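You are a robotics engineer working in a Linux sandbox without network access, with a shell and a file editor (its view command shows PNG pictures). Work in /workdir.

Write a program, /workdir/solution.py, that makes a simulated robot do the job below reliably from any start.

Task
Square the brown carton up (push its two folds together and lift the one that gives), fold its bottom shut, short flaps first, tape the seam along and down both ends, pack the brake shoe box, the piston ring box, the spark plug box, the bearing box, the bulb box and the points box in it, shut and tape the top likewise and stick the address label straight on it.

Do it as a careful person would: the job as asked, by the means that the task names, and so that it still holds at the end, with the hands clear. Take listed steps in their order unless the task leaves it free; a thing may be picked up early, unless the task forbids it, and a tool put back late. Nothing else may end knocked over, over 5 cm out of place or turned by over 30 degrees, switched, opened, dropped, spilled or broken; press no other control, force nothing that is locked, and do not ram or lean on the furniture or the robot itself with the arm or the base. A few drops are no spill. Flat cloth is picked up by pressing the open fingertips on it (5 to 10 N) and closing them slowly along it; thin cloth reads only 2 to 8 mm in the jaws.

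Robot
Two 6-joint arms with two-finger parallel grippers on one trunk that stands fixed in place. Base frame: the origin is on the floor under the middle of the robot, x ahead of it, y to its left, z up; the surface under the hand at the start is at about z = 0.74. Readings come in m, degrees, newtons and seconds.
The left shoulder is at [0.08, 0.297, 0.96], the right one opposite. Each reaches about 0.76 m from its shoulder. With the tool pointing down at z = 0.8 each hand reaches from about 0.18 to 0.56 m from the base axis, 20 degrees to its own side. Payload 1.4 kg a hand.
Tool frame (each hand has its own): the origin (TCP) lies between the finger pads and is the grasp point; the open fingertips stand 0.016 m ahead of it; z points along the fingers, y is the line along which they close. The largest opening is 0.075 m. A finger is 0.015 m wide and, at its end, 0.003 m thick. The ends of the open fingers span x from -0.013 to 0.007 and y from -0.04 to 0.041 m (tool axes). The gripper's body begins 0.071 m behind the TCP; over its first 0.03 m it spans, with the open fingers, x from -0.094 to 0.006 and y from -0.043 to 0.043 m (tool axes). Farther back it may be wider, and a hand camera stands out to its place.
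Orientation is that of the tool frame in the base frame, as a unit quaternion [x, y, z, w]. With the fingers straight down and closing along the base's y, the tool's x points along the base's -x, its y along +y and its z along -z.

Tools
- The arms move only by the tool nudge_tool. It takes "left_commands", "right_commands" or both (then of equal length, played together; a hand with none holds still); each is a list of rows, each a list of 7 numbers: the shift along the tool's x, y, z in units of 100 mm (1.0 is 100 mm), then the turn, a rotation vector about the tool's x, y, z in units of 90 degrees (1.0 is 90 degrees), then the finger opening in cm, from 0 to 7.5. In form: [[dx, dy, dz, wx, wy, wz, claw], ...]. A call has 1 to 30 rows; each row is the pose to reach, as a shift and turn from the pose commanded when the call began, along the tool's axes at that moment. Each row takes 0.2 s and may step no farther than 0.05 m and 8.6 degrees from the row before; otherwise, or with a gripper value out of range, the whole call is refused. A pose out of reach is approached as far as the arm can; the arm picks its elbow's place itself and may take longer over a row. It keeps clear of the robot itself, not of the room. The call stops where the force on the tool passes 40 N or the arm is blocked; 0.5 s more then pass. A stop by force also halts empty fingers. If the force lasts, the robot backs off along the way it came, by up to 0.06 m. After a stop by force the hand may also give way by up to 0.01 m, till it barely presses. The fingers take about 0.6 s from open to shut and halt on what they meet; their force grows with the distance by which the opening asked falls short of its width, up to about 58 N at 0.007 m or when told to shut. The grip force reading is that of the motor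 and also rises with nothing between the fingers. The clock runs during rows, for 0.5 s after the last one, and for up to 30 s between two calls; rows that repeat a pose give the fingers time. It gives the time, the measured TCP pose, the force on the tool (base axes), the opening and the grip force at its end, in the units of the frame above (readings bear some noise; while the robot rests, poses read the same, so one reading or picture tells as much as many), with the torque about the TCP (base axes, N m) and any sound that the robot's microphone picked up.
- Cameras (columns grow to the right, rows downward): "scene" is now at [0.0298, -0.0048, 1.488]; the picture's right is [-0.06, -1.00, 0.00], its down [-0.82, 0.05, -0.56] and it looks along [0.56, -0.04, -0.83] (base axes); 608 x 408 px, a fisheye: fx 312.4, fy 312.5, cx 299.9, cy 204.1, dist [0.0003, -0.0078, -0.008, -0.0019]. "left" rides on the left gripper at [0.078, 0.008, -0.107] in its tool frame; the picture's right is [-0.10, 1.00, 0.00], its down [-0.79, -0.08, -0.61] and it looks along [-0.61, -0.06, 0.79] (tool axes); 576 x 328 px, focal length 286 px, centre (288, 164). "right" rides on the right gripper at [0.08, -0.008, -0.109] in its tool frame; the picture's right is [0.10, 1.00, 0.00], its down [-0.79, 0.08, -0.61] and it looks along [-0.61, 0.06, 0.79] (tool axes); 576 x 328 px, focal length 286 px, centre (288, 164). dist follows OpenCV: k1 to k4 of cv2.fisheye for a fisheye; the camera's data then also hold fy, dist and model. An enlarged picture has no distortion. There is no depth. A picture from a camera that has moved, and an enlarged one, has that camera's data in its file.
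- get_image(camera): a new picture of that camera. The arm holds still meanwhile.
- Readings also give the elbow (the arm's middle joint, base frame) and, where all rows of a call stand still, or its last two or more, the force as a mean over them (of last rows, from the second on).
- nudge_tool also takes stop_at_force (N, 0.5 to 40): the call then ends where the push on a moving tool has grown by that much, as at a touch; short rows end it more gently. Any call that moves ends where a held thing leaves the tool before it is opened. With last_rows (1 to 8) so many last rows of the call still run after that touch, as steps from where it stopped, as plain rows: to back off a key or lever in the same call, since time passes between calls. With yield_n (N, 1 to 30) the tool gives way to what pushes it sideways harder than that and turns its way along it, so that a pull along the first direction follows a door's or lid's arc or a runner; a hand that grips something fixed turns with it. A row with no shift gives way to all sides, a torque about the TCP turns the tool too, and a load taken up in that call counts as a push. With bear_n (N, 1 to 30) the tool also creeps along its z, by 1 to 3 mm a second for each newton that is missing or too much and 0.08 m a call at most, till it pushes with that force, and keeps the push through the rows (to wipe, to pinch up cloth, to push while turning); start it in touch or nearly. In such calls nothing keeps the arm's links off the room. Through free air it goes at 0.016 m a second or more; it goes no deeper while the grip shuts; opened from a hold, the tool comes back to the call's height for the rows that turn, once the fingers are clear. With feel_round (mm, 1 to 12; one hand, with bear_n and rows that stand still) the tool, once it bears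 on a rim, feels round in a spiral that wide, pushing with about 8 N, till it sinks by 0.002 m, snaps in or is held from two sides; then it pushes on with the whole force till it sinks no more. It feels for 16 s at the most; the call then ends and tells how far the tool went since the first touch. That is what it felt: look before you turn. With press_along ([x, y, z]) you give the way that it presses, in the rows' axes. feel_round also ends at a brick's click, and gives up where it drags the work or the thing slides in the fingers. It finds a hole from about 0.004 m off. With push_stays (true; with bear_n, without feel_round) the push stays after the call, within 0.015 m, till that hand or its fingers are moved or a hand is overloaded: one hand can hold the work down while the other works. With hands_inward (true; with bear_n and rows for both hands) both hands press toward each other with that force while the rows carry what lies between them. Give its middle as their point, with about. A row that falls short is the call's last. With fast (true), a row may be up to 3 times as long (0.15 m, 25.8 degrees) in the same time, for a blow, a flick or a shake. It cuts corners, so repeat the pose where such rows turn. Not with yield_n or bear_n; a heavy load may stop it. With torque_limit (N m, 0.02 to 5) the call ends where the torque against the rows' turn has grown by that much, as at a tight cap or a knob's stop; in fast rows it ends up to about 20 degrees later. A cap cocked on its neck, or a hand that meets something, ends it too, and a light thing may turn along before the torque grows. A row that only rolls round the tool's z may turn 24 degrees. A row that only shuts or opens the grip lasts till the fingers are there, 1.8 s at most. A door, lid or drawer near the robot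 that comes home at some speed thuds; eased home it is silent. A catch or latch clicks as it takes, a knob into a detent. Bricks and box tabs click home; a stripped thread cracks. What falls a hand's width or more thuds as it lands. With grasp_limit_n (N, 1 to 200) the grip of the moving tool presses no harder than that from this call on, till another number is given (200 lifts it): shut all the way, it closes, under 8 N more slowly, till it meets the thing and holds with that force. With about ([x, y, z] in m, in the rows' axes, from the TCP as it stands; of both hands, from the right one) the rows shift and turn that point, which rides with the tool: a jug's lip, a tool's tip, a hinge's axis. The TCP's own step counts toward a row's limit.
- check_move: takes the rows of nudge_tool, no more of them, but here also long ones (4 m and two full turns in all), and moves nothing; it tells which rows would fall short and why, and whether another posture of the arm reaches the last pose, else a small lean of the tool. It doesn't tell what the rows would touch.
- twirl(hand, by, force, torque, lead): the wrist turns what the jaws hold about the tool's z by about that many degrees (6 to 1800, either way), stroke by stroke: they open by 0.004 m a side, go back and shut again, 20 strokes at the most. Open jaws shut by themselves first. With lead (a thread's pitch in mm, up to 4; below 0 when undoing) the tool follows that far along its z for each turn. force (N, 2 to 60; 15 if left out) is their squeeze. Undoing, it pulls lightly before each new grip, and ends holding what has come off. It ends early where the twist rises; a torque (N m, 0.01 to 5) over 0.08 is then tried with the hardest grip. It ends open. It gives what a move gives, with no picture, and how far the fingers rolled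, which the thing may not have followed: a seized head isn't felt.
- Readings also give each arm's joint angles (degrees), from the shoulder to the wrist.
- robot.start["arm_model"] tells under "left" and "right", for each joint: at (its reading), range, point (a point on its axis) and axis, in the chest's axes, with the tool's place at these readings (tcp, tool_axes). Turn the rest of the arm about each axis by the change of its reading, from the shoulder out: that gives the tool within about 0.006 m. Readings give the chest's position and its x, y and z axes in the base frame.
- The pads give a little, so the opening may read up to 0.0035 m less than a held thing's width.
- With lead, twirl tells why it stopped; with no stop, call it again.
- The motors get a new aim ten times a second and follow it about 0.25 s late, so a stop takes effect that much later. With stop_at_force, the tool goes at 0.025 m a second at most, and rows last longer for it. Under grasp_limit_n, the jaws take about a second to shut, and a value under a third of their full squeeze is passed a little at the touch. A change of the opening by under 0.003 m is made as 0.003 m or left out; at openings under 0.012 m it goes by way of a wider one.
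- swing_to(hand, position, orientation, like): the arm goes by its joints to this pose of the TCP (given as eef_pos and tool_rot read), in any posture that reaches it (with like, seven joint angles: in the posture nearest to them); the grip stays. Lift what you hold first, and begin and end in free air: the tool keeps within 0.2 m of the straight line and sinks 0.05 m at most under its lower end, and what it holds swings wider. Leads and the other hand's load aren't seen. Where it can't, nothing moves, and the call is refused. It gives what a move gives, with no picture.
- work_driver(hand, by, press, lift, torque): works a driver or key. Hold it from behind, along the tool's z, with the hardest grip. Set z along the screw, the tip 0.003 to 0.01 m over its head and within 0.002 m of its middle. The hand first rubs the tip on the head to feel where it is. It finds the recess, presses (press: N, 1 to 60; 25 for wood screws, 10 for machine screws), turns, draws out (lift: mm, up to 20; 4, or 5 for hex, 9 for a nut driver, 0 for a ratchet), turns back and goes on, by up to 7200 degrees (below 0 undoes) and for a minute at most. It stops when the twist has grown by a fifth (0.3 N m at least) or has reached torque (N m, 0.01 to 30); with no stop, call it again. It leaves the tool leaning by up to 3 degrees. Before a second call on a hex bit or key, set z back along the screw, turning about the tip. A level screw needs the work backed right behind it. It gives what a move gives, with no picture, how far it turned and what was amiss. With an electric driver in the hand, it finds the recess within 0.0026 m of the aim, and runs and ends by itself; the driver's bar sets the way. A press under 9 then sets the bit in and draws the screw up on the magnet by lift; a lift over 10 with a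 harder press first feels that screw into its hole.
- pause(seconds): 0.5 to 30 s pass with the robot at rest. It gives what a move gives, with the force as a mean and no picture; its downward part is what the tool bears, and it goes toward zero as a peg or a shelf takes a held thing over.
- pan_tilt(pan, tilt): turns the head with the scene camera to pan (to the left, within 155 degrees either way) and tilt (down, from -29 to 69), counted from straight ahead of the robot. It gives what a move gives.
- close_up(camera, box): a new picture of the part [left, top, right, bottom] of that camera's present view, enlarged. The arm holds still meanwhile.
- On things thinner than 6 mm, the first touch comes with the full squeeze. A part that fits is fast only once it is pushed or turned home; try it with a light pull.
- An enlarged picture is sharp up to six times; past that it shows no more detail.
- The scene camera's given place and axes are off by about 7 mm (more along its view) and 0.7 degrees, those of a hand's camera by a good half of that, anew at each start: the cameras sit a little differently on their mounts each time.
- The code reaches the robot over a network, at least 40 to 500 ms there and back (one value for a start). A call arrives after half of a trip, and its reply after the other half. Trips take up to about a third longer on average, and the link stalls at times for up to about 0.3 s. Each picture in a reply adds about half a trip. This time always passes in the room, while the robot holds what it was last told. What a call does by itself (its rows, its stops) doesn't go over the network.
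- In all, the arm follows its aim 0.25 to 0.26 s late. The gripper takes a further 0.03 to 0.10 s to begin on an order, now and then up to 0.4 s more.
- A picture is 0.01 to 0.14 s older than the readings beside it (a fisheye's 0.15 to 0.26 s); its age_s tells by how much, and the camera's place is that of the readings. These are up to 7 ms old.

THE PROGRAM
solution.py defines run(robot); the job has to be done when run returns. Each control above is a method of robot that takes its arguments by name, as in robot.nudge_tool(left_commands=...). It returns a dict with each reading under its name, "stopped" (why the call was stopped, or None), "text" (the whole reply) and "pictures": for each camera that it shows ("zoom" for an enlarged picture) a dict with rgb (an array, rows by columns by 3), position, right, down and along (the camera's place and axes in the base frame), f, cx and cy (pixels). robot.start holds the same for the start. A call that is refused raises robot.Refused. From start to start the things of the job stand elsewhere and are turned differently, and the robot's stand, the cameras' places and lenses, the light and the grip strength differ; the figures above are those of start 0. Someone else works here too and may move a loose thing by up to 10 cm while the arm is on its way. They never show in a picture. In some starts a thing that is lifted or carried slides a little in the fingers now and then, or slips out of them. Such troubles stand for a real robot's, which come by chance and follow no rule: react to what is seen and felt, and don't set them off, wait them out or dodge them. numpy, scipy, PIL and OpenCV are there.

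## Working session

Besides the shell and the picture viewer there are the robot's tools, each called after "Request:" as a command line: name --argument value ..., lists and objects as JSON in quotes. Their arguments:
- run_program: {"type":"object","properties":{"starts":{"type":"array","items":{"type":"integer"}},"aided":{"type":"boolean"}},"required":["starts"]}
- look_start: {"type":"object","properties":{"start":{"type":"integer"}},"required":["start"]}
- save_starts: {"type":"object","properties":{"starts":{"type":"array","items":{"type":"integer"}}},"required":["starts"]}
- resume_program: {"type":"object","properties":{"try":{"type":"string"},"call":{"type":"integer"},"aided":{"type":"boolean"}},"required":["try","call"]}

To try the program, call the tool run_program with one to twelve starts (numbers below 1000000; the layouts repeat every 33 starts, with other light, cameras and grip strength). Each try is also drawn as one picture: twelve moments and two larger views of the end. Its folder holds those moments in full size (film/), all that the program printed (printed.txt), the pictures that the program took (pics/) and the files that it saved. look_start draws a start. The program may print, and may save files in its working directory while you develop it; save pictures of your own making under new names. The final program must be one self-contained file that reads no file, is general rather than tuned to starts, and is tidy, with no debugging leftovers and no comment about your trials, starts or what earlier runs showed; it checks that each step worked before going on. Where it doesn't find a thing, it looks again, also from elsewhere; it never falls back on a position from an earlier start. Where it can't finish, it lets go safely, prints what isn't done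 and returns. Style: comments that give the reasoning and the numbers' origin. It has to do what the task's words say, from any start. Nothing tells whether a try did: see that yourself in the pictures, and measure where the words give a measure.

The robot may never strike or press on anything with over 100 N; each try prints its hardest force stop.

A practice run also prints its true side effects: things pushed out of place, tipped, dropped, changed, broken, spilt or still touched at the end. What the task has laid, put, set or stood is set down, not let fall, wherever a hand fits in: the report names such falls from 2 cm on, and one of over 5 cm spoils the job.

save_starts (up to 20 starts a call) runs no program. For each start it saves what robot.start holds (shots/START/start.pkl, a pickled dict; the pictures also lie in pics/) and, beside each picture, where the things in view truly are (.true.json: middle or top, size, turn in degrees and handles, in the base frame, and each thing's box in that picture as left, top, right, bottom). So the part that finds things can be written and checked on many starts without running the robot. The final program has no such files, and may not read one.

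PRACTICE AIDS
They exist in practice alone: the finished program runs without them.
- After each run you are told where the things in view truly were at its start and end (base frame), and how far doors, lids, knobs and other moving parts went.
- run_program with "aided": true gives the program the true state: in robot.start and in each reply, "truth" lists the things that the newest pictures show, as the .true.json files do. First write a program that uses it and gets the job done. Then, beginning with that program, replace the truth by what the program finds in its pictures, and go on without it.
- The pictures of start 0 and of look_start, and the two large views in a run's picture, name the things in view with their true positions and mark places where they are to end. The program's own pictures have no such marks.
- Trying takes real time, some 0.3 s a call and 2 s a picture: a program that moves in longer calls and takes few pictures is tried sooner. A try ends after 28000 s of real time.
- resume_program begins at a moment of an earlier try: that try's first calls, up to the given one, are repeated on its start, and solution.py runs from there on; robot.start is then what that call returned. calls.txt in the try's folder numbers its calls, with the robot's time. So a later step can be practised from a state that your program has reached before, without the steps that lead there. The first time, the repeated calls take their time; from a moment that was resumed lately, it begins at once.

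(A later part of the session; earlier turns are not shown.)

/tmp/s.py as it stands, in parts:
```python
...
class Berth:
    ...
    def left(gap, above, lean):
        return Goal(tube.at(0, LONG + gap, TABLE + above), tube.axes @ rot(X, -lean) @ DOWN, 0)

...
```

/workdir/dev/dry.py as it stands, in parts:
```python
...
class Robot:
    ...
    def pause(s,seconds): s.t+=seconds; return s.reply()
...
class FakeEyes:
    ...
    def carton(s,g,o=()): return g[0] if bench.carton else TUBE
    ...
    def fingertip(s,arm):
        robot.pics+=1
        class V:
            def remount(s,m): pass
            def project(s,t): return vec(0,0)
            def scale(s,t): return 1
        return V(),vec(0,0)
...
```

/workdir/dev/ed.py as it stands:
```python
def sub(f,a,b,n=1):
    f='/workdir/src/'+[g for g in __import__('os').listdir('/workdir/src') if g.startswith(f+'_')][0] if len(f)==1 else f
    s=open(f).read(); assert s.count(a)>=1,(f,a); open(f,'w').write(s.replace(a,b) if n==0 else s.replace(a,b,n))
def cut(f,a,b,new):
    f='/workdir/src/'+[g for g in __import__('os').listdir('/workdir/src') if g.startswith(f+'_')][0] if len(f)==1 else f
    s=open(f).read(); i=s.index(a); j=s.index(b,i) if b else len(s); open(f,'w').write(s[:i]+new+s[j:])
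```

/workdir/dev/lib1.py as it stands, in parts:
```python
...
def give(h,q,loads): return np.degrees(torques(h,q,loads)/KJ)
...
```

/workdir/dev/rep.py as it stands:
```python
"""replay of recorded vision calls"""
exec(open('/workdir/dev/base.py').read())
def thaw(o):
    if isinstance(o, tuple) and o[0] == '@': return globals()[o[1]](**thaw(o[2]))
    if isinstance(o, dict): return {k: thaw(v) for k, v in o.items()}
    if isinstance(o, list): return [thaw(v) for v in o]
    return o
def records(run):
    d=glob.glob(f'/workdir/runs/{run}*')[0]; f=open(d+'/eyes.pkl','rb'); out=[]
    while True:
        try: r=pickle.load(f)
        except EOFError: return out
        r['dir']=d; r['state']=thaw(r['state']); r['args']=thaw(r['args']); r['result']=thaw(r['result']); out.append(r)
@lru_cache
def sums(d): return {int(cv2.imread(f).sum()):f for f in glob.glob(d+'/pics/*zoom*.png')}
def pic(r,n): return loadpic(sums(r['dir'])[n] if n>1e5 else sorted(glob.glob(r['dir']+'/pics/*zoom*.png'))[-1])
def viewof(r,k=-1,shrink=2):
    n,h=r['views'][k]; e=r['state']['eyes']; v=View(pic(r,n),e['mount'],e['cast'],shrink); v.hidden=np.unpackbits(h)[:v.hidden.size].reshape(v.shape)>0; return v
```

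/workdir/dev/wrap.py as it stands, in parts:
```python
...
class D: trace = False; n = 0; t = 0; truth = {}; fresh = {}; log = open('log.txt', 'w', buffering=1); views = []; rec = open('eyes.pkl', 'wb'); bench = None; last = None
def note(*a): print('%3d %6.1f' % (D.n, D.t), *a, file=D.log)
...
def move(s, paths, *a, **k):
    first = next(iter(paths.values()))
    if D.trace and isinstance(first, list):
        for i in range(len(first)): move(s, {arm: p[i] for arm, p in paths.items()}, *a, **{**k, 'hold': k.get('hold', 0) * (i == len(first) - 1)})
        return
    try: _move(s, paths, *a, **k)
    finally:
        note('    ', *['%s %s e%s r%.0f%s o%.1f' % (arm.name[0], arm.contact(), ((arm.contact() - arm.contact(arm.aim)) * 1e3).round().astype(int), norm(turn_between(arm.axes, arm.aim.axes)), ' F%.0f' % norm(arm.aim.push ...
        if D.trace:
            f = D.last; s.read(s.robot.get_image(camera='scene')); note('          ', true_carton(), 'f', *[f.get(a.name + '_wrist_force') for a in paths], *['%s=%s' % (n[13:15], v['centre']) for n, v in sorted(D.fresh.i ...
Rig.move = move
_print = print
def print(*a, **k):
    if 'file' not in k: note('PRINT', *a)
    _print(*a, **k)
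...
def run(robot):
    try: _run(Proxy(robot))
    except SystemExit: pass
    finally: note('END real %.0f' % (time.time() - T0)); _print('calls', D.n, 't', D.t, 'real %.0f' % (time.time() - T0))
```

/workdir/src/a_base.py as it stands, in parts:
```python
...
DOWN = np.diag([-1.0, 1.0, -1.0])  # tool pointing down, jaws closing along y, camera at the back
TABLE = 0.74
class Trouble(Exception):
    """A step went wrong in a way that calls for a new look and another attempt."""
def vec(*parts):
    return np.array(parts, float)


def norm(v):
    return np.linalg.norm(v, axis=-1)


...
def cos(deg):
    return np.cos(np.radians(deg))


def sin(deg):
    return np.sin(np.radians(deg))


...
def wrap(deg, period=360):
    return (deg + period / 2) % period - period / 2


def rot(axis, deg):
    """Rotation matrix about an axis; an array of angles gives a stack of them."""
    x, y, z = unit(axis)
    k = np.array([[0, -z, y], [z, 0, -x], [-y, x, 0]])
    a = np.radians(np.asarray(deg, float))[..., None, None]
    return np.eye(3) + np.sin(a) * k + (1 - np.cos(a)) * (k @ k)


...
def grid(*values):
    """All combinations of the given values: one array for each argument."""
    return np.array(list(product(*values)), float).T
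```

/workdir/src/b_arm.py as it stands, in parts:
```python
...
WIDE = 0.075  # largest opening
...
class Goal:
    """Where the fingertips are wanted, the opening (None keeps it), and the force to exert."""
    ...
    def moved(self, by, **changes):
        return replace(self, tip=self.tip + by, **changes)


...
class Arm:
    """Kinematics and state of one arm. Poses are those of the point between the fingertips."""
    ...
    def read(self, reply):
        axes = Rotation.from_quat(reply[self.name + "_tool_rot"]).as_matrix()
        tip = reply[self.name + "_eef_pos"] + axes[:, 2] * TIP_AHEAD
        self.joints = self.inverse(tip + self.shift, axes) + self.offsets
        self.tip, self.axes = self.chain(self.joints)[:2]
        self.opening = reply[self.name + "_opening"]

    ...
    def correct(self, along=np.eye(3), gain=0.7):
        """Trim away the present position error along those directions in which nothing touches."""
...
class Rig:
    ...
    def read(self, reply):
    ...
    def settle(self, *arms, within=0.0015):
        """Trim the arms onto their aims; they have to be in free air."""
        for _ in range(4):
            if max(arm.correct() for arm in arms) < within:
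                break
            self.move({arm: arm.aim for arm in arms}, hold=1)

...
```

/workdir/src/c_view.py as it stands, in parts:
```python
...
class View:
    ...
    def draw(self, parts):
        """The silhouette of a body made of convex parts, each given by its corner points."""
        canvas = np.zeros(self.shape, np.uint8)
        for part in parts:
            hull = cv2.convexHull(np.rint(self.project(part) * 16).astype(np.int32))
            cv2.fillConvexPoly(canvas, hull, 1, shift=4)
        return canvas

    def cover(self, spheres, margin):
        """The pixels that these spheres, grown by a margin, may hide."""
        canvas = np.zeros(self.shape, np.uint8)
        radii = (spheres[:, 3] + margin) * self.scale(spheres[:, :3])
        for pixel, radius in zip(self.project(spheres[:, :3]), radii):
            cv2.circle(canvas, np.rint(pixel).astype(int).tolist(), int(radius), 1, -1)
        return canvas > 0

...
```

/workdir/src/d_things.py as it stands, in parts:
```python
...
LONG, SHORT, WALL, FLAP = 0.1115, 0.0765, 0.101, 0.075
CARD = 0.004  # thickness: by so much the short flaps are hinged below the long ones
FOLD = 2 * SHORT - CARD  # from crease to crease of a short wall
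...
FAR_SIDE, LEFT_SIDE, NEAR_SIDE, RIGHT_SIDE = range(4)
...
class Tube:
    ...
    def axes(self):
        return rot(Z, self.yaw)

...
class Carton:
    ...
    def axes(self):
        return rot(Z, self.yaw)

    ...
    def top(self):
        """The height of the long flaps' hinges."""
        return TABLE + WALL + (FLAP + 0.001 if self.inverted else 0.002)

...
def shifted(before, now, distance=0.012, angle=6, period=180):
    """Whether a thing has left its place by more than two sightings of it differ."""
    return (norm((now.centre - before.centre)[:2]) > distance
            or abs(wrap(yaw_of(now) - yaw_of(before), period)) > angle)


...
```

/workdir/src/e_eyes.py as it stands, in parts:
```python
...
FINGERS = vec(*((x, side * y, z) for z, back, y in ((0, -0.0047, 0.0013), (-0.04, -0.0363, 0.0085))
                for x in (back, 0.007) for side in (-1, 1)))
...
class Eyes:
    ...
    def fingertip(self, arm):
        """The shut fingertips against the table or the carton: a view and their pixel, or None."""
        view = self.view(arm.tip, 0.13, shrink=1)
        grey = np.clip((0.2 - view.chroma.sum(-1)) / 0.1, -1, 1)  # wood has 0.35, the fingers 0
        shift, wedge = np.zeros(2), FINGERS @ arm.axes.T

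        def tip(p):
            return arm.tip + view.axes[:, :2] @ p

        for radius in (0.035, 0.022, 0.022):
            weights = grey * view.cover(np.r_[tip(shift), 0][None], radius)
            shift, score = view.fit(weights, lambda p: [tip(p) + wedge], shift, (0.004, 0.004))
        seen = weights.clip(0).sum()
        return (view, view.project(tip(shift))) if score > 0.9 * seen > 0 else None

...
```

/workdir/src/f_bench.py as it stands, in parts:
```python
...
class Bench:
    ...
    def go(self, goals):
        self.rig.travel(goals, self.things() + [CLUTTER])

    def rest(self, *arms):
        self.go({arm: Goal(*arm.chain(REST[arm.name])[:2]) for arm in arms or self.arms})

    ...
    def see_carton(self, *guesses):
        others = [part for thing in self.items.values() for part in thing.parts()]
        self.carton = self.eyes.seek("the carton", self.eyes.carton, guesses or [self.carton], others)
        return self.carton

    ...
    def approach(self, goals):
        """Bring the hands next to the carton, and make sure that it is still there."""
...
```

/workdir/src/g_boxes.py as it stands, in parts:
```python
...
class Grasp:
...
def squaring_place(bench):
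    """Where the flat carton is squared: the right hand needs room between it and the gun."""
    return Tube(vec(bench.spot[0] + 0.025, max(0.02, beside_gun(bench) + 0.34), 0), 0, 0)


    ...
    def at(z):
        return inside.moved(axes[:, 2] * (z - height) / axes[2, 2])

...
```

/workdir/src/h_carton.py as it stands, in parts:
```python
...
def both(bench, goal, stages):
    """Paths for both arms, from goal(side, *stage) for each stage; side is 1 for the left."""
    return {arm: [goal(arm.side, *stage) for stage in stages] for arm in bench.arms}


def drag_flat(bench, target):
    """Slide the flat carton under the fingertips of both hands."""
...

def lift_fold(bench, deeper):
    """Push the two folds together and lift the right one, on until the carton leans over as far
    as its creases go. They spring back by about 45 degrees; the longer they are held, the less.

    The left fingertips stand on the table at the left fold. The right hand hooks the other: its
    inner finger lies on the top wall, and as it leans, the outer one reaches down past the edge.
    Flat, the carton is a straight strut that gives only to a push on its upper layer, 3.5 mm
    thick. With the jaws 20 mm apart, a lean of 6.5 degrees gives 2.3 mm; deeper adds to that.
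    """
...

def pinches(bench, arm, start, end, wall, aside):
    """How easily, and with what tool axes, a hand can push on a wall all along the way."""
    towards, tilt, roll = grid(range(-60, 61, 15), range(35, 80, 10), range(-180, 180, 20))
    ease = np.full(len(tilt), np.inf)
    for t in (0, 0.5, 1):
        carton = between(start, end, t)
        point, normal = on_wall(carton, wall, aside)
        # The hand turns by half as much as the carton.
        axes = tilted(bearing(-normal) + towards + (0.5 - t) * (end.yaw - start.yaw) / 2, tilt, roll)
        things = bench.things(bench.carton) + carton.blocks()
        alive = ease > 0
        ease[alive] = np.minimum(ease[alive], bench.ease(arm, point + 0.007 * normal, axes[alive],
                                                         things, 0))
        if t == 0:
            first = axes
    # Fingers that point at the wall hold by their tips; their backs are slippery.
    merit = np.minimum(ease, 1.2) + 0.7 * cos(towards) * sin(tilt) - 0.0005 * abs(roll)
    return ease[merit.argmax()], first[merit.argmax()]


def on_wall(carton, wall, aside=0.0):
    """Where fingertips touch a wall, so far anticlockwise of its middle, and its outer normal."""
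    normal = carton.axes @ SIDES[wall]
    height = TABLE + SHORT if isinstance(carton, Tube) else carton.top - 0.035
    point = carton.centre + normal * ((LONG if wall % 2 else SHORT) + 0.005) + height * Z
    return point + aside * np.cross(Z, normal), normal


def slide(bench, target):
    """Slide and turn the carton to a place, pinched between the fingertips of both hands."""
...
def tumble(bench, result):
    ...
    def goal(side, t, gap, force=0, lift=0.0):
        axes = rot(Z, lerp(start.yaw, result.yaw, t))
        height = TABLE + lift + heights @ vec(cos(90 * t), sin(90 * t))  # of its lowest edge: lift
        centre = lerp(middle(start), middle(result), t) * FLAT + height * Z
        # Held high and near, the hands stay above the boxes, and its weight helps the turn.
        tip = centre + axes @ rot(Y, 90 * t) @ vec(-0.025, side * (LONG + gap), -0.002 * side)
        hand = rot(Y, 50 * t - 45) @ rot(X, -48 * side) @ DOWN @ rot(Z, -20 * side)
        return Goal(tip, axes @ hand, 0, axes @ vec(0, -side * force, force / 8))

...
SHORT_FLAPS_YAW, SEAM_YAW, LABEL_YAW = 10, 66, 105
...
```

```bash
cd /workdir; cat dev/v1.py | head -30; cat src/c_view.py | sed -n 1,127p
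```

```text
exec(open('rep.py').read())
class RE(Eyes):
    def __init__(s,r): s.r=r; s.k=0; vars(s).update(r['state']['eyes'])
    def view(s,*a,**k):
        v=viewof(s.r,min(s.k,len(s.r['views'])-1),k.get('shrink',2)); s.k+=1; s.v=v; return v
for run in sys.argv[1:]:
  for r in records(run):
    if r['name']!='carton' or r['views'][0][0]<1e5: continue
    t=time.time(); e=RE(r); c=e.carton(*r['args']); T=r['truth']
    print(r['n'],e.k,c and c.numbers(), r['result'] and r['result'].numbers(),'%.1fs'%(time.time()-t))
# --------------------------------------------------------------------------------------- pictures

# Colours are told apart by log(R/G) and log(G/B), which shade and exposure leave alone. These are
# the ranges (low, high) of the two, measured with the carton's colour balanced to CARD_COLOUR.
CARD_COLOUR = vec(0.2, 0.36)
COLOURS = {
    "card": ((0.12, 0.28), (0.28, 0.46)),
    "wood": ((0.1, 0.27), (0.1, 0.28)),
    "grey": ((-0.12, 0.1), (-0.11, 0.17)),
    "blue": ((-3, -0.03), (-3, -0.14)),
    "green": ((-3, -0.14), (0.04, 3)),
    "red": ((0.36, 4), (-0.3, 0.25)),
    "orange": ((0.28, 1.2), (0.27, 4)),
    "yellow": ((-0.1, 0.28), (0.48, 4)),
}


class View:
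    """An enlarged picture (a pinhole view), with the camera's mounting error taken out."""

    def __init__(self, picture, mount, cast, shrink=2):
        rgb = cv2.resize(picture["rgb"], None, fx=1 / shrink, fy=1 / shrink,
                         interpolation=cv2.INTER_AREA)
        logs = np.log(cv2.GaussianBlur(rgb.astype(np.float32), (0, 0), 0.7) + 4)
        self.chroma = logs[..., :2] - logs[..., 1:] - cast
        self.light = logs.mean(-1)
        self.glare = rgb[..., 0] > 243  # the red is cut off there, and with it log(R/G)
        self.shape = self.light.shape
        self.focal = picture["f"] / shrink
        self.middle = vec(picture["cx"], picture["cy"]) / shrink - 0.5
        self.hidden = np.zeros(self.shape, bool)
        self.picture = picture
        self.remount(mount)

    def remount(self, mount):
        """mount: the camera's shift (3 numbers) and turn (3 more) from where it is said to be."""
        given = np.column_stack([self.picture[axis] for axis in ("right", "down", "along")])
        self.position = self.picture["position"] + given @ mount[:3]
        self.axes = given @ turned(mount[3:])

    def project(self, points):
        d = (points - self.position) @ self.axes
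        return self.middle + self.focal * d[..., :2] / np.maximum(d[..., 2:], 0.05)

    def locate(self, pixels, height):
        """The points at that height which these pixels show."""
        flat = (pixels - self.middle) / self.focal
        rays = flat @ self.axes[:, :2].T + self.axes[:, 2]
        return self.position + rays * (height - self.position[2]) / rays[..., 2:]

    def scale(self, points):
        """Pixels per metre at these points."""
        return self.focal / np.maximum((points - self.position) @ self.axes[:, 2], 0.05)

    def brush(self, point, size):
        return np.ones((round(size * self.scale(point)) | 1,) * 2, np.uint8)

    def mask(self, *colours):
        found = np.zeros(self.shape, bool)
        for colour in colours:
            low, high = np.transpose(COLOURS[colour])
            found |= ((self.chroma > low) & (self.chroma < high)).all(-1)
            if colour == "card":
                found |= self.glare & (self.chroma[..., 1] > 0.2) & (self.chroma[..., 1] < high[1])
        return found

    def table_light(self):
        wood = self.light[self.mask("wood")]
        return np.median(wood if len(wood) else self.light)

    def draw(self, parts):
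        """The silhouette of a body made of convex parts, each given by its corner points."""
        canvas = np.zeros(self.shape, np.uint8)
        for part in parts:
            hull = cv2.convexHull(np.rint(self.project(part) * 16).astype(np.int32))
            cv2.fillConvexPoly(canvas, hull, 1, shift=4)
        return canvas

    def cover(self, spheres, margin):
        """The pixels that these spheres, grown by a margin, may hide."""
        canvas = np.zeros(self.shape, np.uint8)
        radii = (spheres[:, 3] + margin) * self.scale(spheres[:, :3])
        for pixel, radius in zip(self.project(spheres[:, :3]), radii):
            cv2.circle(canvas, np.rint(pixel).astype(int).tolist(), int(radius), 1, -1)
        return canvas > 0

    def sample(self, image, points):
        """The values of a map of this view at a grid of points."""
        return cv2.remap(image.astype(np.float32), self.project(points).astype(np.float32), None,
                         cv2.INTER_NEAREST)

    def patches(self, mask, least, most=np.inf):
        """The pixels of each patch of a mask whose area on the table is within these bounds."""
        _, labels = cv2.connectedComponents(mask.astype(np.uint8))
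        patches = [np.argwhere(labels == k)[:, ::-1]
                   for k in np.flatnonzero(np.bincount(labels.ravel()) > 30) if k]
        return [patch for patch in patches
                if least < len(patch) / self.scale(self.locate(patch.mean(0), TABLE))**2 < most]

    def fit(self, weights, parts, start, scales, prior=0.0, finest=0.04):
        """Parameters for which the silhouette of parts(parameters) gathers the most weight.

        A pattern search that tries each parameter alone and in pairs, so as not to stall on a
        ridge. With prior, straying from the start costs that share of the area per scale squared.
        """
        weights = weights.astype(np.float32)
        start, scales = np.asarray(start, float), np.asarray(scales, float)
        cost = np.asarray(prior) * self.draw(parts(start)).sum()

        def score(p):
            canvas = self.draw(parts(p))
            gathered = cv2.mean(weights, canvas)[0] * cv2.countNonZero(canvas)
            return gathered - (cost * ((p - start) / scales)**2).sum()

        single = np.eye(len(start))
        pairs = [a + sign * b for i, a in enumerate(single[:3]) for b in single[i + 1:]
                 for sign in (-1, 1)]
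        best, value, size = start, score(start), 1.0
        while size > finest:
            before = value
            for direction, sign in product([*single, *pairs], (-1, 1)):
                while (tried := score(trial := best + sign * size * direction * scales)) > value:
                    best, value = trial, tried
            size *= 1 if value > before + 0.002 * abs(before) else 0.5
        return best, value
```

```bash
cd /workdir/dev; cat rep.py; cat > f1.py <<'E'
exec(open('rep.py').read())
ims=[]
for r in records(sys.argv[1]):
    if r['name']!='fingertip' or r['n']>60: continue
    v=viewof(r,0,1); grey=np.clip((0.2-v.chroma.sum(-1))/0.1,-1,1)
    a=cv2.resize(v.picture['rgb'][...,::-1],(160,160),interpolation=cv2.INTER_AREA); b=cv2.resize(np.uint8(grey*127+128),(160,160))
    ims.append(np.vstack([a,np.dstack([b]*3)]))
ims+= [ims[0]*0]*(12-len(ims))
cv2.imwrite('/workdir/v/m.png',np.vstack([np.hstack(ims[:6]),np.hstack(ims[6:12])]))
E
python f1.py 084_start35
```

```text
"""replay of recorded vision calls"""
exec(open('/workdir/dev/base.py').read())
def thaw(o):
    if isinstance(o, tuple) and o[0] == '@': return globals()[o[1]](**thaw(o[2]))
    if isinstance(o, dict): return {k: thaw(v) for k, v in o.items()}
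    if isinstance(o, list): return [thaw(v) for v in o]
    return o
def records(run):
    d=glob.glob(f'/workdir/runs/{run}*')[0]; f=open(d+'/eyes.pkl','rb'); out=[]
    while True:
        try: r=pickle.load(f)
        except EOFError: return out
        r['dir']=d; r['state']=thaw(r['state']); r['args']=thaw(r['args']); r['result']=thaw(r['result']); out.append(r)
@lru_cache
def sums(d): return {int(cv2.imread(f).sum()):f for f in glob.glob(d+'/pics/*zoom*.png')}
def pic(r,n): return loadpic(sums(r['dir'])[n] if n>1e5 else sorted(glob.glob(r['dir']+'/pics/*zoom*.png'))[-1])
def viewof(r,k=-1,shrink=2):
    n,h=r['views'][k]; e=r['state']['eyes']; v=View(pic(r,n),e['mount'],e['cast'],shrink); v.hidden=np.unpackbits(h)[:v.hidden.size].reshape(v.shape)>0; return v
```

View /workdir/v/m.png

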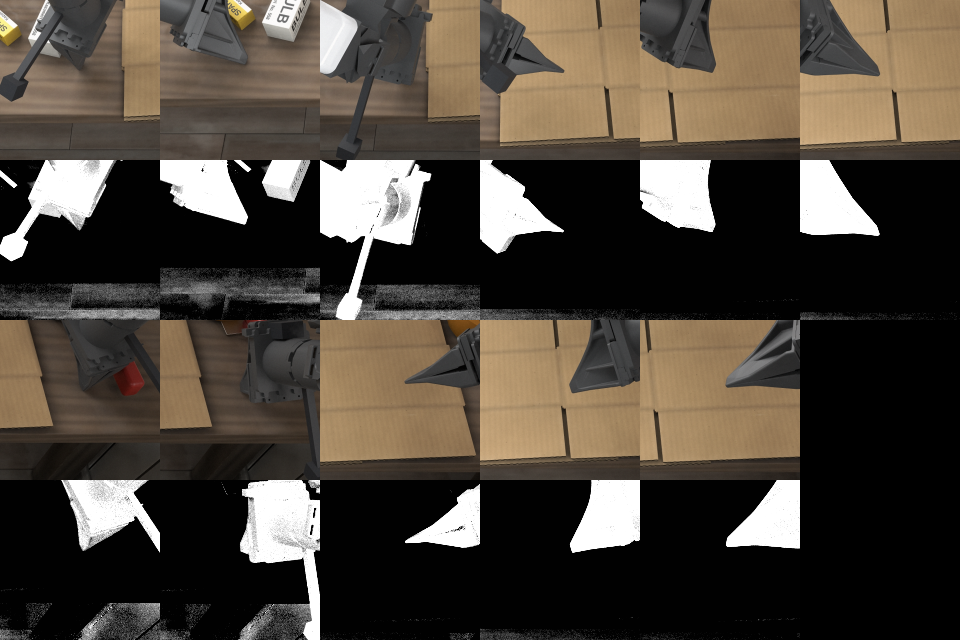

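```bash
cd /workdir/dev; grep -n "FINGERS =" -A3 ../src/*.py | cut -d- -f2- | cut -c1-150; cat > f2.py <<'E'
exec(open('rep.py').read())
class R0:
    Refused=Exception
    def __init__(s,st): s.start=st
import re
def fit(v,tip0,axes,rotate):
    grey = np.clip((0.2 - v.chroma.sum(-1)) / 0.1, -1, 1)
    wedge=FINGERS@axes.T; p=np.zeros(3 if rotate else 2)
    def tip(p): return tip0+v.axes[:,:2]@p[:2]
    def parts(p): return [tip(p)+(wedge@rot(v.axes[:,2],p[2]).T if rotate else wedge)]
    for radius in (0.035,0.022,0.022):
        w=grey*v.cover(np.r_[tip(p),0][None],radius)
        p,score=v.fit(w,parts,p,(0.004,0.004,4)[:len(p)])
    return p,score/w.clip(0).sum(),v,parts(p),w
for run in sys.argv[1:]:
  ims=[]; out=[]
  for r in records(run):
    if r['name']!='fingertip' or r['n']>62: continue
    v=viewof(r,0,1); st=r['state'][r['args'][0][1]]
    if not ims: print({k:type(x).__name__ for k,x in st.items()}) if run==sys.argv[1] else 0
    a=Arm.__new__(Arm); vars(a).update(st)
    A=fit(v,a.tip,a.axes,0); B=fit(v,a.tip,a.axes,1)
    out.append('%.2f/%.2f(%.0f,%.1f)'%(A[1],B[1],B[0][2],norm(A[0]-B[0][:2])*1e3))
    im=np.uint8(np.dstack([A[4]]*3)*127+128); cv2.drawContours(im,cv2.findContours(v.draw(A[3]),0,1)[0],-1,(0,0,255),2); c=np.int32(v.project(a.tip+v.axes[:,:2]@A[0])); ims.append(cv2.getRectSubPix(im,(160,160),c.tolist()))
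  print(run,*out)
  if run==sys.argv[1]: ims+=[ims[0]*0]*(12-len(ims)); cv2.imwrite('/workdir/v/m.png',np.vstack([np.hstack(ims[:6]),np.hstack(ims[6:12])]))
E
python f2.py 084_start35 084_start37 084_start38 084_start40 084_start43 084_start56 2>&1 | tail -12
```

```text
0.0047, 0.0013), (-0.04, -0.0363, 0.0085))
8-                for x in (back, 0.007) for side in (-1, 1)))
9-
10-
/workdir/dev/f2.py:14: RuntimeWarning: invalid value encountered in scalar divide
  return p,score/w.clip(0).sum(),v,parts(p),w
{'name': 'str', 'side': 'int', 'base': 'ndarray', 'flange': 'ndarray', 'trim': 'ndarray', 'offsets': 'ndarray', 'shift': 'ndarray', 'load': 'NoneType', 'tip': 'ndarray', 'axes': 'ndarray', 'joints': 'ndarray', 'opening': 'float', 'aim': 'Goal', 'sent': 'Goal'}
084_start35 0.86/0.90(8,1.0) nan/nan(0,0.0) 0.85/0.84(2,0.4) 0.81/0.78(-3,0.9) 0.97/0.99(4,1.0) 0.96/0.99(3,0.6) 0.97/0.98(3,0.8) 0.96/0.92(-39,14.6) 0.00/0.00(0,0.0) 0.98/0.99(-2,0.4) 0.00/0.00(0,0.0)
084_start37 0.93/0.91(2,5.5) 0.88/0.91(20,4.2) 0.97/0.99(2,0.4) 0.98/0.99(4,0.8) 0.99/0.99(2,0.3) 0.85/0.87(-3,0.8) 0.84/0.86(4,0.6) 0.96/0.99(-2,0.2) 0.97/0.99(-4,0.7) 0.97/0.97(-0,0.3)
084_start38 0.79/0.66(11,13.4) 0.99/1.00(2,0.6) 0.94/0.93(6,0.6) 0.96/0.99(3,0.4) 0.97/0.99(5,1.1) 0.97/0.99(4,0.8) 0.89/0.96(-17,2.5) 0.99/0.99(-2,0.6) 0.88/0.79(-91,28.0) 0.99/0.99(-1,0.2) 0.98/0.98(-5,1.0) 0.99/0.99(-0,0.0)
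084_start40 nan/nan(0,0.0) 0.94/0.98(10,0.7) 0.97/0.98(1,0.3) 0.97/0.99(5,1.0) 0.97/0.99(3,0.5) 0.95/0.95(-2,0.3) 0.88/0.95(-18,4.0) 0.96/0.97(-1,0.7) 0.98/0.98(-1,0.3) 0.97/0.98(-1,0.3)
084_start43 0.94/0.95(-6,1.3) 0.92/0.86(18,4.5) 0.94/0.96(-2,0.4) 0.98/0.99(3,0.9) 0.98/0.99(-0,0.0) 0.97/0.99(-7,1.5) 0.83/0.79(-90,27.6) 0.93/0.97(-4,0.6) 0.95/0.98(-8,1.7) 0.97/0.99(-3,0.6)
084_start56 0.79/0.64(-174,82.2) 0.99/0.99(2,0.4) 0.87/0.90(-8,1.3) 0.95/0.98(-3,0.7) 0.99/0.99(-2,0.4) 0.98/1.00(-2,0.5) 0.98/0.98(-3,0.5) 0.99/0.99(-2,0.4) 0.53/0.53(-22,11.3) 0.97/0.97(1,0.4) 0.97/0.99(-4,0.8) 0.98/0.98(2,0.4)
```

View /workdir/v/m.png

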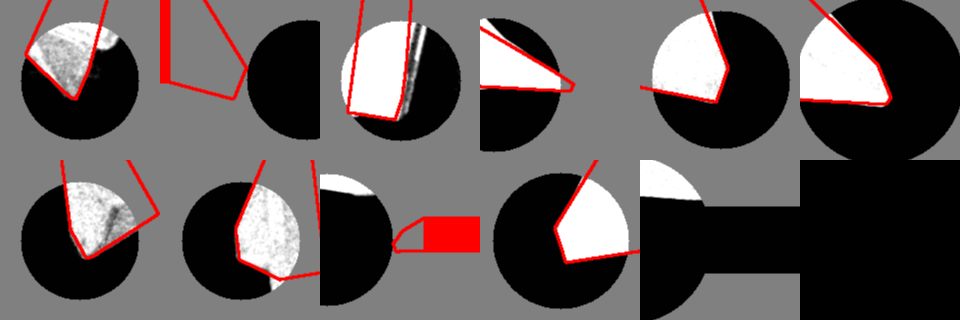

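```bash
cd /workdir/dev; python - <<'E'
exec(open('ed.py').read())
cut('e','''        shift, wedge = np.zeros(2), FINGERS @ arm.axes.T''','''        seen = weights.clip(0).sum()''','''        wedge = FINGERS @ arm.axes.T

        def tip(p):
            return arm.tip + view.axes[:, :2] @ p

        def around(p):
            return grey * view.cover(np.r_[tip(p), 0][None], 0.022)

        # Uncalibrated, camera and arm together may be 3 cm off, so a coarse search comes first.
        shift = max(grid(*[np.linspace(-0.03, 0.03, 13)] * 2).T,
                    key=lambda p: (around(p) * (view.draw([tip(p) + wedge]) - 0.5)).sum())
        for _ in range(2):
            weights = around(shift)
            shift, score = view.fit(weights, lambda p: [tip(p) + wedge], shift, (0.002, 0.002))
''')
E
cat > f2.py <<'E'
exec(open('rep.py').read())
class RE(Eyes):
    def __init__(s,r): s.r=r
    def view(s,*a,**k): return viewof(s.r,0,1)
for run in sys.argv[1:]:
  out=[]; t=time.time()
  for r in records(run):
    if r['name']!='fingertip' or r['n']>62: continue
    a=Arm.__new__(Arm); vars(a).update(r['state'][r['args'][0][1]])
    x=RE(r).fingertip(a); out.append(a.name[0]+('%.0f,%.0f'%tuple((x[1]-x[0].project(a.tip))/x[0].scale(a.tip)*1e3) if x else '-'))
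  print(run,*out,'%.0fs'%(time.time()-t))
E
python f2.py 084_start35 084_start37 084_start38 084_start40 084_start43 084_start56 2>&1 | tail -12; grep -n "mount" ../runs/084*/log.txt | cut -c1-200 | sed 's/  */ /g' | cut -c15-150
```

```text
084_start35 l- l6,-26 l- l-1,-15 l-6,-17 l-2,-11 r4,-18 r4,-17 r11,-24 r13,-17 r9,-18 4s
084_start37 l-7,-14 l- l-3,-7 l-6,-10 l-3,-6 r- r-12,-2 r0,-11 r5,-8 r2,-8 3s
084_start38 l- l2,-3 l5,5 l-3,2 l-9,-2 l-5,3 r- r8,-5 r- r-3,3 r2,-1 r-4,1 3s
084_start40 l-17,-15 l-10,-8 l-14,-11 l-17,-9 l-12,-8 r-4,-13 r- r-6,-7 r-4,-12 r-4,-7 3s
084_start43 l-4,5 l-18,8 l-8,0 l-4,5 l-3,2 r6,5 r- r7,9 r14,6 r7,6 5s
084_start56 l- l1,1 l- l2,-3 l7,-1 l7,-2 r4,-3 r10,-5 r- r4,-3 r6,-2 r4,-2 6s
art37/log.txt:44: 67 89.0 mount [ 2.262 0.025 -10.674 -0.648 0.266 -0.644] [(array([ 0.296, -0.36 , -0.009, -0.321, 1.445, 0. ]), array(
art38/log.txt:52: 75 122.1 mount [ 3.409 -7.882 -14.77 -0.294 -0.412 0.05 ] [(array([-0.04 , -0.258, 0.719, 1.125, -0.594, 0. ]), array(
art40/log.txt:44: 65 84.4 mount [-1.083 0.12 -4.221 -0.656 0.465 0.043] [(array([-0.256, 0.009, 0.291, 1.505, -1.766, 0. ]), array([8.60
art43/log.txt:44: 65 99.5 mount [-4.131 -6.849 10.042 -0.137 0.298 0.547] [(array([-1.528, 0.117, -0.063, -0.45 , -2.635, 0. ]), array([
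art45/log.txt:52: 75 135.0 mount [ 2.205 1.112 -9.843 -0.498 0.06 -0.087] [(array([-0.351, 0.155, 0.043, 0.636, -1.311, 0. ]), array([3.
art50/log.txt:44: 65 88.7 mount [ 6.407 2.205 -3.953 0.122 0.184 -0.348] [(array([-0.577, -0.18 , 0.134, -0.209, 0.331, 0. ]), array([ 0
art56/log.txt:52: 75 107.4 mount [-1.515 -1.744 -0.52 -0.278 -0.033 -0.057] [(array([ 0.15 , 0.461, 0.481, -2.841, 1.251, 0. ]), array([
```

```bash
cd /workdir/dev; cat mk.py; cat x3.py | head -20; grep -n "def correct" -A14 ../src/b_arm.py; grep -n "    def move" -A46 ../src/b_arm.py | cut -d- -f2-
```

```text
"""mk.py [last] [run first]: build solution.py with the wrapper; 'final' builds it plain"""
import os,sys,glob,pickle,zlib,base64
src=''.join(open(f).read() for f in sorted(glob.glob('/workdir/src/[a-w]_*.py'))); a=sys.argv[1:]
if a[:1]!=['final']:
    last=int(a[0]) if a else 99; first=0; st=None
    if len(a)>1:
        first=int(a[2]); ck=pickle.load(open(f'/workdir/runs/{a[1]}/ck{first:02d}.pkl','rb')); st=base64.b64encode(zlib.compress(pickle.dumps(ck))).decode(); print('resume at call',ck[0])
    if os.environ.get('X'): src+=open(os.environ['X']).read()
    src+=f'\nTRACE={os.environ.get("TRACE","").split()}\nFIRST,LAST,TRIES,STATE={first},{last},{os.environ.get("TR",0)},{st!r}\n'+open('/workdir/dev/wrap.py').read()
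open('/workdir/solution.py','w').write(src); compile(src,'s','exec')
def x_test(bench):
    bench.rest()
    arm=bench.right; rng=np.random.default_rng(1); out=[]
    while len(out)<500:
        tip=vec(rng.uniform(.14,.36),rng.uniform(-.42,.1),rng.uniform(.745,.95)); axes=tilted(rng.uniform(-180,180),rng.uniform(0,60),rng.uniform(-180,180))
        q=arm.inverse(tip,axes)
        if slack(q)<3 or (q[2]<125 and norm(tip[:2])>.25): continue
        g=Goal(*arm.chain(q,raw=True)[:2],0.03)
        try: t=bench.rig.robot.check_move(right_commands=[row(arm.sent,g)])['text']
        except Exception as e: t='EXC'+str(e)
        out.append((q,t))
    pickle.dump(out,open('probe.pkl','wb'))
STEPS=(('test',x_test),)
192:    def correct(self, along=np.eye(3), gain=0.7):
193-        """Trim away the present position error along those directions in which nothing touches."""
194-        error = self.contact(self.aim) - self.contact()
195-        for direction in along:
196-            self.trim = self.trim + gain * direction * np.clip(error @ direction, -0.012, 0.012)
197-        self.trim = np.clip(self.trim, -0.02, 0.02)
198-        return max(abs(error @ direction) for direction in along)
199-
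200-
201-class Rig:
202-    """Both arms: straight moves in contact, and planned moves through free air."""
203-
204-    def __init__(self, robot):
205-        self.robot = robot
206-        self.left, self.right = self.arms = Arm("left"), Arm("right")
48:    def moved(self, by, **changes):
        return replace(self, tip=self.tip + by, **changes)


@dataclass
class Load:
    """What a hand holds, in tool axes about the fingertips."""

    name: str
    thing: object
    source: object = None  # the thing as it lay before, in the base frame
    width: float = 0.0  # between the jaws
    weight: float = 0.0
    contact: np.ndarray = field(default_factory=lambda: np.zeros(3))  # where a push acts


class Arm:
    """Kinematics and state of one arm. Poses are those of the point between the fingertips."""

    def __init__(self, name):
        self.name = name
        self.side = 1 if name == "left" else -1
        self.base = vec(0.06, 0.3 * self.side, 0.96)
        self.flange = np.array([[1, 0, 0], [0, 0, -self.side], [0, self.side, 0]], float)
        self.trim = np.zeros(3)  # added to every aim, against friction and sag
        self.offsets, self.shift = np.zeros(6), np.zeros(3)  # true minus read: joints, base
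        self.load = None
        self.tip = self.axes = self.joints = self.opening = None  # readings
        self.aim = self.sent = None  # the goal last asked for, and the pose sent for it

    def calibrate(self, offsets, shift):
        """Take joint offsets into account. The readings are nearly right with the tool pointing
        down, so the base is shifted to make up for the offsets there, and then by shift more."""
        self.offsets, self.shift = offsets, np.zeros(3)
        self.shift = shift + self.chain(TOOL_DOWN, raw=True)[0] - self.chain(TOOL_DOWN)[0]

    def read(self, reply):
        axes = Rotation.from_quat(reply[self.name + "_tool_rot"]).as_matrix()
        tip = reply[self.name + "_eef_pos"] + axes[:, 2] * TIP_AHEAD
        self.joints = self.inverse(tip + self.shift, axes) + self.offsets
        self.tip, self.axes = self.chain(self.joints)[:2]
        self.opening = reply[self.name + "_opening"]

    def resync(self):
        """After a stop of either arm the robot takes the measured pose for the commanded one."""
        jaws = self.aim.jaws if self.aim else self.opening
        self.aim = Goal(self.tip, self.axes, jaws)
-
253:    def move(self, paths, step=0.02, turn=6, hold=0, **options):
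        """Straight lines through {arm: goal or list of goals}; step and turn are per 0.2 s row."""
        paths = {arm: path if isinstance(path, list) else [path] for arm, path in paths.items()}
        poses = {arm: [] for arm in paths}
        for goals in zip(*paths.values()):
            goals = [arm.with_jaws(goal) for arm, goal in zip(paths, goals)]
            count = max(steps(arm.aim, goal, step, turn) for arm, goal in zip(paths, goals))
            for arm, goal in zip(paths, goals):
                poses[arm] += [arm.command(blend(arm.aim, goal, (i + 1) / count))
                               for i in range(count)]
                arm.aim = goal
        self.send({arm: path + path[-1:] * hold for arm, path in poses.items()}, **options)

    def settle(self, *arms, within=0.0015):
        """Trim the arms onto their aims; they have to be in free air."""
        for _ in range(4):
            if max(arm.correct() for arm in arms) < within:
                break
            self.move({arm: arm.aim for arm in arms}, hold=1)

    def grip(self, arm, opening, force=200):
        self.move({arm: replace(arm.aim, jaws=opening)}, hold=4, grasp_limit_n=force)

    def other(self, arm):
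        return self.right if arm is self.left else self.left

    def clearance(self, arm, q, things, opening=None):
        return self.gaps(arm, q, things, opening).min(0)

    def gaps(self, arm, q, things, opening):
        """The arm's distances to the table, each of the things, its stand and the other arm."""
        body = arm.spheres(q, opening)
        hand = body[..., :-13, :]
        gaps = [body[..., 2] - body[..., 3] - TABLE] + [thing.gap(body) for thing in things]
        gaps.append(STAND.gap(hand[..., :len(hand_spheres(0, arm.side)), :]))
        gaps.append(norm(hand[..., :2]) - hand[..., 3] - 0.09)  # the head's mast
        gaps.append(norm(hand[..., :2] - arm.base[:2]) - hand[..., 3] - 0.075)  # own shoulder
        gaps.append(apart(body, self.other(arm).spheres(self.other(arm).joints)[::2]))
        return np.array([gap.min(-1) for gap in gaps])

    def route(self, arm, start, end, things, opening):
        """Postures from start to end that keep 2 cm off everything, or less near the two ends."""
        ends = np.array([start, end])
        tips, gaps = arm.chain(ends)[0], self.gaps(arm, ends, things, opening)

        def free(a, b):
            q = np.linspace(a, b, int(abs(b - a).max() / 2.5) + 2)
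```

```bash
cd /workdir/dev; python - <<'E'
exec(open('ed.py').read())
cut('h','def lift_fold(','def pinches(','''def fold_hands(tube, angle, inward=0, down=0, gap=0.0, depth=None):
    """Both hands on the folds of a carton that has risen so far, pushing so.

    The left fingertips stand on the table at the left fold, until the wall above them leans out.
    The open right hand hooks the right fold: the outer pad lies against it, and the inner finger
    on the top wall. Or else the outer finger reaches only to a depth below the top.
    """
    away = np.interp(angle, (110, 135), (0, 1))
    foot = Goal(tube.at(0, LONG + gap + 0.1 * away, TABLE - 0.003 + 0.055 * away),
                tube.axes @ rot(X, -np.interp(angle, (45, 100), (42, 58))) @ DOWN, 0,
                -inward * tube.axes[:, 1])
    lean = np.interp(angle, (40, 90), (15, 25))
    axes = tube.axes @ rot(X, lean) @ DOWN
    depth = WIDE * sin(lean) if depth is None else depth
    under = depth * min(sin(lean) / cos(lean), cos(angle) / sin(angle))
    outer = tube.at(0, under - gap - LONG - FOLD * cos(angle),
                    TABLE + 2 * CARD + FOLD * sin(angle) - depth)
    return foot, Goal(outer + WIDE / 2 * axes[:, 1], axes, WIDE, tube.axes @ vec(0, inward, -down))


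def push_folds(bench, stages, **options):
    paths = zip(*(fold_hands(bench.carton, *stage) for stage in stages))
    bench.rig.move(dict(zip(bench.arms, map(list, paths))), **options)


def start_fold(bench, height, force):
    """Open the flat carton to 38 degrees; False if it does not give. It is a straight strut that
    gives only to a push on the upper layer of the right fold, 9 to 12.5 mm above the table."""
    right = bench.right

    def span():
        return norm(bench.left.tip - (right.tip - WIDE / 2 * right.axes[:, 1]))

    push_folds(bench, [(2, 0, 0, 0.018, 0.025)], step=0.005, hold=2)  # feel for the table
    depth = 0.025 - (right.tip[2] - right.aim.tip[2]) - height
    for _ in range(6):  # the hand's height changes as it moves in, so it is trimmed there
        push_folds(bench, [(2, 0, 0, 0.008, depth)], step=0.008, hold=1)
        push_folds(bench, [(2, 3, 0, -0.003, depth)], step=0.005, hold=2)
        if right.correct([Z]) < 0.0012:
            break
    if span() < 2 * LONG + FOLD - 0.02:  # the finger has slid over the fold
        return False
    push_folds(bench, [(2, force, 0, -0.002, depth)], hold=2)
    flat = span()
    # The push keeps to the line between the folds, which rises 0.4 times as steeply as the wall.
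    stages = [(angle, push, push * 0.4 * sin(angle - 2), -0.002, depth)
              for angle, push in ((12, force), (25, force - 1), (38, 10))]
    push_folds(bench, stages, step=0.006, hold=1)
    if 0.005 < flat - span() < 0.04:  # about 15 mm if it has opened, none if it has only tipped
        return True
    push_folds(bench, stages[1::-1] + [(2, 3, 0, 0, depth)], step=0.01)
    return False


def lift_fold(bench, height, force):
    """Push the two folds together and lift the right one, on until the carton leans over as far
    as its creases go. They spring back by about 45 degrees; the longer they are held, the less."""
    rig, tube = bench.rig, bench.carton
    flat = tube.rise < 8

    def pushing(*angles):
        """Never aimed above the left fold, or the light carton would tip up."""
        marks = (10, 38, 55, 90, 110, 135)
        return [(angle, np.interp(angle, marks, (9, 9, 7, 3, 1.5, 0)),
                 np.interp(angle, marks, (2, 3.5, 4.5, 6, 6.5, 7))) for angle in angles]

    outside = (2, 0, 0, 0.012, 0.002) if flat else (tube.rise, 0, 0, 0.012)
    bench.approach({arm: goal.moved(0.05 * Z)
                    for arm, goal in zip(bench.arms, fold_hands(tube, *outside))})
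    push_folds(bench, [outside], step=0.012)
    if not flat or start_fold(bench, height, force):
        bench.right.trim = np.zeros(3)
        push_folds(bench, pushing(*np.linspace(45 if flat else tube.rise, 110, 9)), step=0.008, hold=1)
        for arm in bench.arms:  # only past upright does the push from above go the right way
            arm.correct([tube.axes[:, 1]], gain=1)
        push_folds(bench, pushing(110, 110, 110, 118, 126, 135), step=0.008)
        rig.pause(5 if tube.rise < 70 else 15)
        stages = ((135, 0), (120, 0.005), (100, 0.015), (75, 0.025), (75, 0.06))
        rig.move({bench.right: [fold_hands(tube, angle, gap=gap)[1].moved(gap * Z)
                                for angle, gap in stages]}, step=0.012)
        bench.carton = replace(tube, rise=88)
    else:
        rig.move({arm: Goal(arm.tip + 0.05 * Z, arm.aim.axes) for arm in bench.arms}, step=0.012)
    bench.rest()
    bench.see_carton(bench.carton, tube)


def square(bench):
    bench.see_carton()
    for height, force in ((0.0105, 13), (0.012, 15), (0.009, 15), (0.011, 18), (0.013, 18)):
        for _ in range(3):
            if bench.carton.rise < 8 and shifted(bench.carton, squaring_place(bench), 0.015, 6):
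                drag_flat(bench, squaring_place(bench))
        if bench.carton.rise < 84:
            lift_fold(bench, height, force)
    if bench.carton.rise < 84:
        raise Trouble("the carton is not square")


''')
sub('h',"vec(-0.025, side * (LONG + gap), -0.002 * side)","vec(-0.035, side * (LONG + gap), 0.003 - 0.002 * side)")
E
cat > x1.py <<'E'
def x_test(bench):
    rig=bench.rig
    slide(bench, replace(bench.carton, centre=bench.spot, yaw=SHORT_FLAPS_YAW))
    for aside,force in ((0.01,3),(0.02,3),(0.035,3),(0,3),(0.01,5),(0.02,5),(-0.01,3),(0.05,2),(0,5),(0.035,5)):
        c=bench.see_carton(); note('TEST',aside,force)
        sides={1:LEFT_SIDE,-1:RIGHT_SIDE}
        found={arm.side:pinches(bench,arm,c,c,sides[arm.side],aside) for arm in bench.arms}
        def goal(side,gap,f=0):
            point,normal=on_wall(c,sides[side],aside)
            return Goal(point+gap*normal,found[side][1],0,-f*normal)
        bench.go({arm:goal(arm.side,0.03) for arm in bench.arms}); rig.settle(*bench.arms)
        rig.move(both(bench,goal,[(0,),(0,force)]),step=0.008,hold=5)
        rig.move(both(bench,goal,[(0,),(0.03,)]),step=0.012)
        bench.rest()
    bench.see_carton()
STEPS=STEPS[:4]+(('test',x_test),)
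E
X=x1.py TR=1 python mk.py 99 084_start38 4
python - <<'E'
s=open('/workdir/dev/wrap.py').read()
s=s.replace("    finally: note('END real","    finally:\n        with suppress(Exception):\n            for n, t in sorted(D.truth.items()): note('TRUE', n, *[t.get(k) for k in ('centre', 'yaw', 'tilt', 'now') if k in t])\n            robot.pan_tilt(pan=150, tilt=-25)\n        note('END real")
open('/workdir/dev/wrap.py','w').write(s)
E
X=x1.py TR=1 python mk.py 99 084_start38 4; tail -8 wrap.py | cut -c1-150
```

```text
resume at call 200
resume at call 200
def run(robot):
    try: _run(Proxy(robot))
    except SystemExit: pass
    finally:
        with suppress(Exception):
            for n, t in sorted(D.truth.items()): note('TRUE', n, *[t.get(k) for k in ('centre', 'yaw', 'tilt', 'now') if k in t])
            robot.pan_tilt(pan=150, tilt=-25)
        note('END real %.0f' % (time.time() - T0)); _print('calls', D.n, 't', D.t, 'real %.0f' % (time.time() - T0))
```

Request:
resume_program --try "084_start38" --call 200 --aided true

```text
start 38: the program ran to its end; ended at 618 s after 73 calls; force stops 0; side effects: none; picture: runs/085_start38/film.png
truly, at the start (base frame, m): brake shoe box middle [0.629, 0.398, 0.758], turned 78.0 degrees; brown carton inside top [0.438, 0.046, 0.818], turned -111.0 degrees; piston ring box middle [0.698, 0.112, 0.749], turned 132.0 degrees; spark plug box middle [0.458, 0.372, 0.753], turned 19.0 degrees; bearing box middle [0.36, 0.402, 0.751], turned -19.0 degrees; bulb box middle [0.34, 0.277, 0.759], turned -109.0 degrees; points box middle [0.635, 0.245, 0.752], turned 132.0 degrees; address label middle [0.598, -0.497, 0.815], turned -92.0 degrees; brown carton back bottom flap middle [0.343,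 -0.079, 0.751], turned to 0.0 degrees (shut 90.0, open 0.0); brown carton front bottom flap middle [0.397, 0.061, 0.742], turned to 0.0 degrees (shut 90.0, open 0.0); brown carton back wall middle [0.426, -0.11, 0.751], turned to 178.0 degrees (shut 90.0, open 0.0); brown carton left bottom flap middle [0.413, 0.093, 0.748], turned to 0.0 degrees (shut 90.0, open 0.0); brown carton left wall middle [0.492, 0.062, 0.748], turned to 2.0 degrees (shut 90.0, open 0.0); brown carton back top flap middle [0.509, -0.142, 0.751], turned to 0.0 degrees (shut 90.0, open 0.0); brown carton front top flap middle [0.562, -0.002, 0.742], turned to 0.0 degrees (shut 90.0, open 0.0); brown carton left top flap middle [0.571, 0.032, 0.748], turned to 0.0 degrees (shut 90.0, open 0.0)
truly, at the end (base frame, m): brown carton middle [0.33, 0.003, 0.866], turned -77.0 degrees; brake shoe box middle [0.629, 0.398, 0.758], turned 78.0 degrees; brown carton inside top [0.405, 0.021, 0.911], turned -77.0 degrees; piston ring box middle [0.351, 0.316, 0.749], turned -107.0 degrees; spark plug box middle [0.458, 0.372, 0.753], turned 19.0 degrees; bearing box middle [0.36, 0.402, 0.751], turned -19.0 degrees; bulb box middle [0.44, 0.449, 0.759], turned -153.0 degrees; points box middle [0.635, 0.245, 0.752], turned 132.0 degrees; brown carton right bottom flap middle [0.428, -0.078, 0.951], turned to 0.8 degrees (shut 90.0, open 0.0); brown carton left bottom flap middle [0.376, 0.139, 0.951], turned to -0.3 degrees (shut 90.0, open 0.0); brown carton right wall middle [0.428, -0.078, 0.866], turned to 97.7 degrees (shut 90.0, open 0.0); red tape gun middle [0.493, -0.323, 0.769], turned 1.0 degrees; brown carton front bottom flap middle [0.33, 0.003, 0.955], turned to 0.3 degrees (shut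 90.0, open 0.0); brown carton left wall middle [0.376, 0.139, 0.866], turned to 97.7 degrees (shut 90.0, open 0.0); brown carton back bottom flap middle [0.474, 0.058, 0.955], turned to -0.4 degrees (shut 90.0, open 0.0); brown carton right top flap middle [0.428, -0.078, 0.782], turned to 0.6 degrees (shut 90.0, open 0.0)
truly, parts that move: brown carton back bottom flap turns from 90 (shut) to 0 (open) degrees: 0 at the start, -0.5 to 0 on the way, -0.4 at the end; brown carton front bottom flap turns from 90 (shut) to 0 (open) degrees: 0 at the start, 0 to 0.5 on the way, 0.3 at the end; brown carton back wall turns from 90 (shut) to 0 (open) degrees: 178 at the start, 45 to 178 on the way, 82.3 at the end; brown carton left bottom flap turns from 90 (shut) to 0 (open) degrees: 0 at the start, -0.4 to 0 on the way, -0.3 at the end; brown carton left wall turns from 90 (shut) to 0 (open) degrees: 2 at the start, 2 to 135 on the way, 97.7 at the end; brown carton back top flap turns from 90 (shut) to 0 (open) degrees: 0 at the start, -0.3 to 3.4 on the way, 1.3 at the end; brown carton front top flap turns from 90 (shut) to 0 (open) degrees: 0 at the start, 0 to 1 on the way, 1 at the end; brown carton left top flap turns from 90 (shut) to 0 (open) degrees: 0 at the start, -0.8 to 0.1 on the way, -0.7 at the end
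Done.
calls 272 t 613.5 real 602
```

```bash
cd /workdir; grep -v TRUE runs/085_start38/log.txt | awk '/TEST/{printf "\n%s %s: ",$4,$5} /F[0-9]/{match($0,/rw=[0-9]*/); printf "hold %s ", substr($0,RSTART,RLENGTH); match($0,/ y-?[0-9]+ /); printf "%s", substr($0,RSTART,RLENGTH)} /carton Carton/{match($0,/rw=[0-9]*/); printf "| %s seen %s ", substr($0,RSTART,RLENGTH), $8 "/" $9}'
```

```text
| rw=90 seen 8.75/-0.375 | rw=90 seen 8.75/-0.188 hold rw=79  y11 | rw=79 seen 10.25/-9.938 | rw=79 seen 10.5/-9.938 
0.01 3: hold rw=86  y11 | rw=86 seen 10.75/-3.562 
0.02 3: hold rw=95  y11 | rw=95 seen 11.25/4.5 
0.035 3: hold rw=98  y11 | rw=98 seen 11.5/8.625 
0 3: hold rw=90  y12 | rw=90 seen 11.5/0. 
0.01 5: hold rw=91  y12 | rw=91 seen 11.75/0.75 
0.02 5: hold rw=101  y12 | rw=98 seen 12.5/8.25 
-0.01 3: hold rw=78  y13 | rw=78 seen 12.5/-11.812 
0.05 2: hold rw=96  y12 | rw=96 seen 12./5.625 
0 5: hold rw=82  y12 | rw=82 seen 11.5/-7.5 
0.035 5: hold rw=104  y11 | rw=98 seen 13.25/7.125 
```

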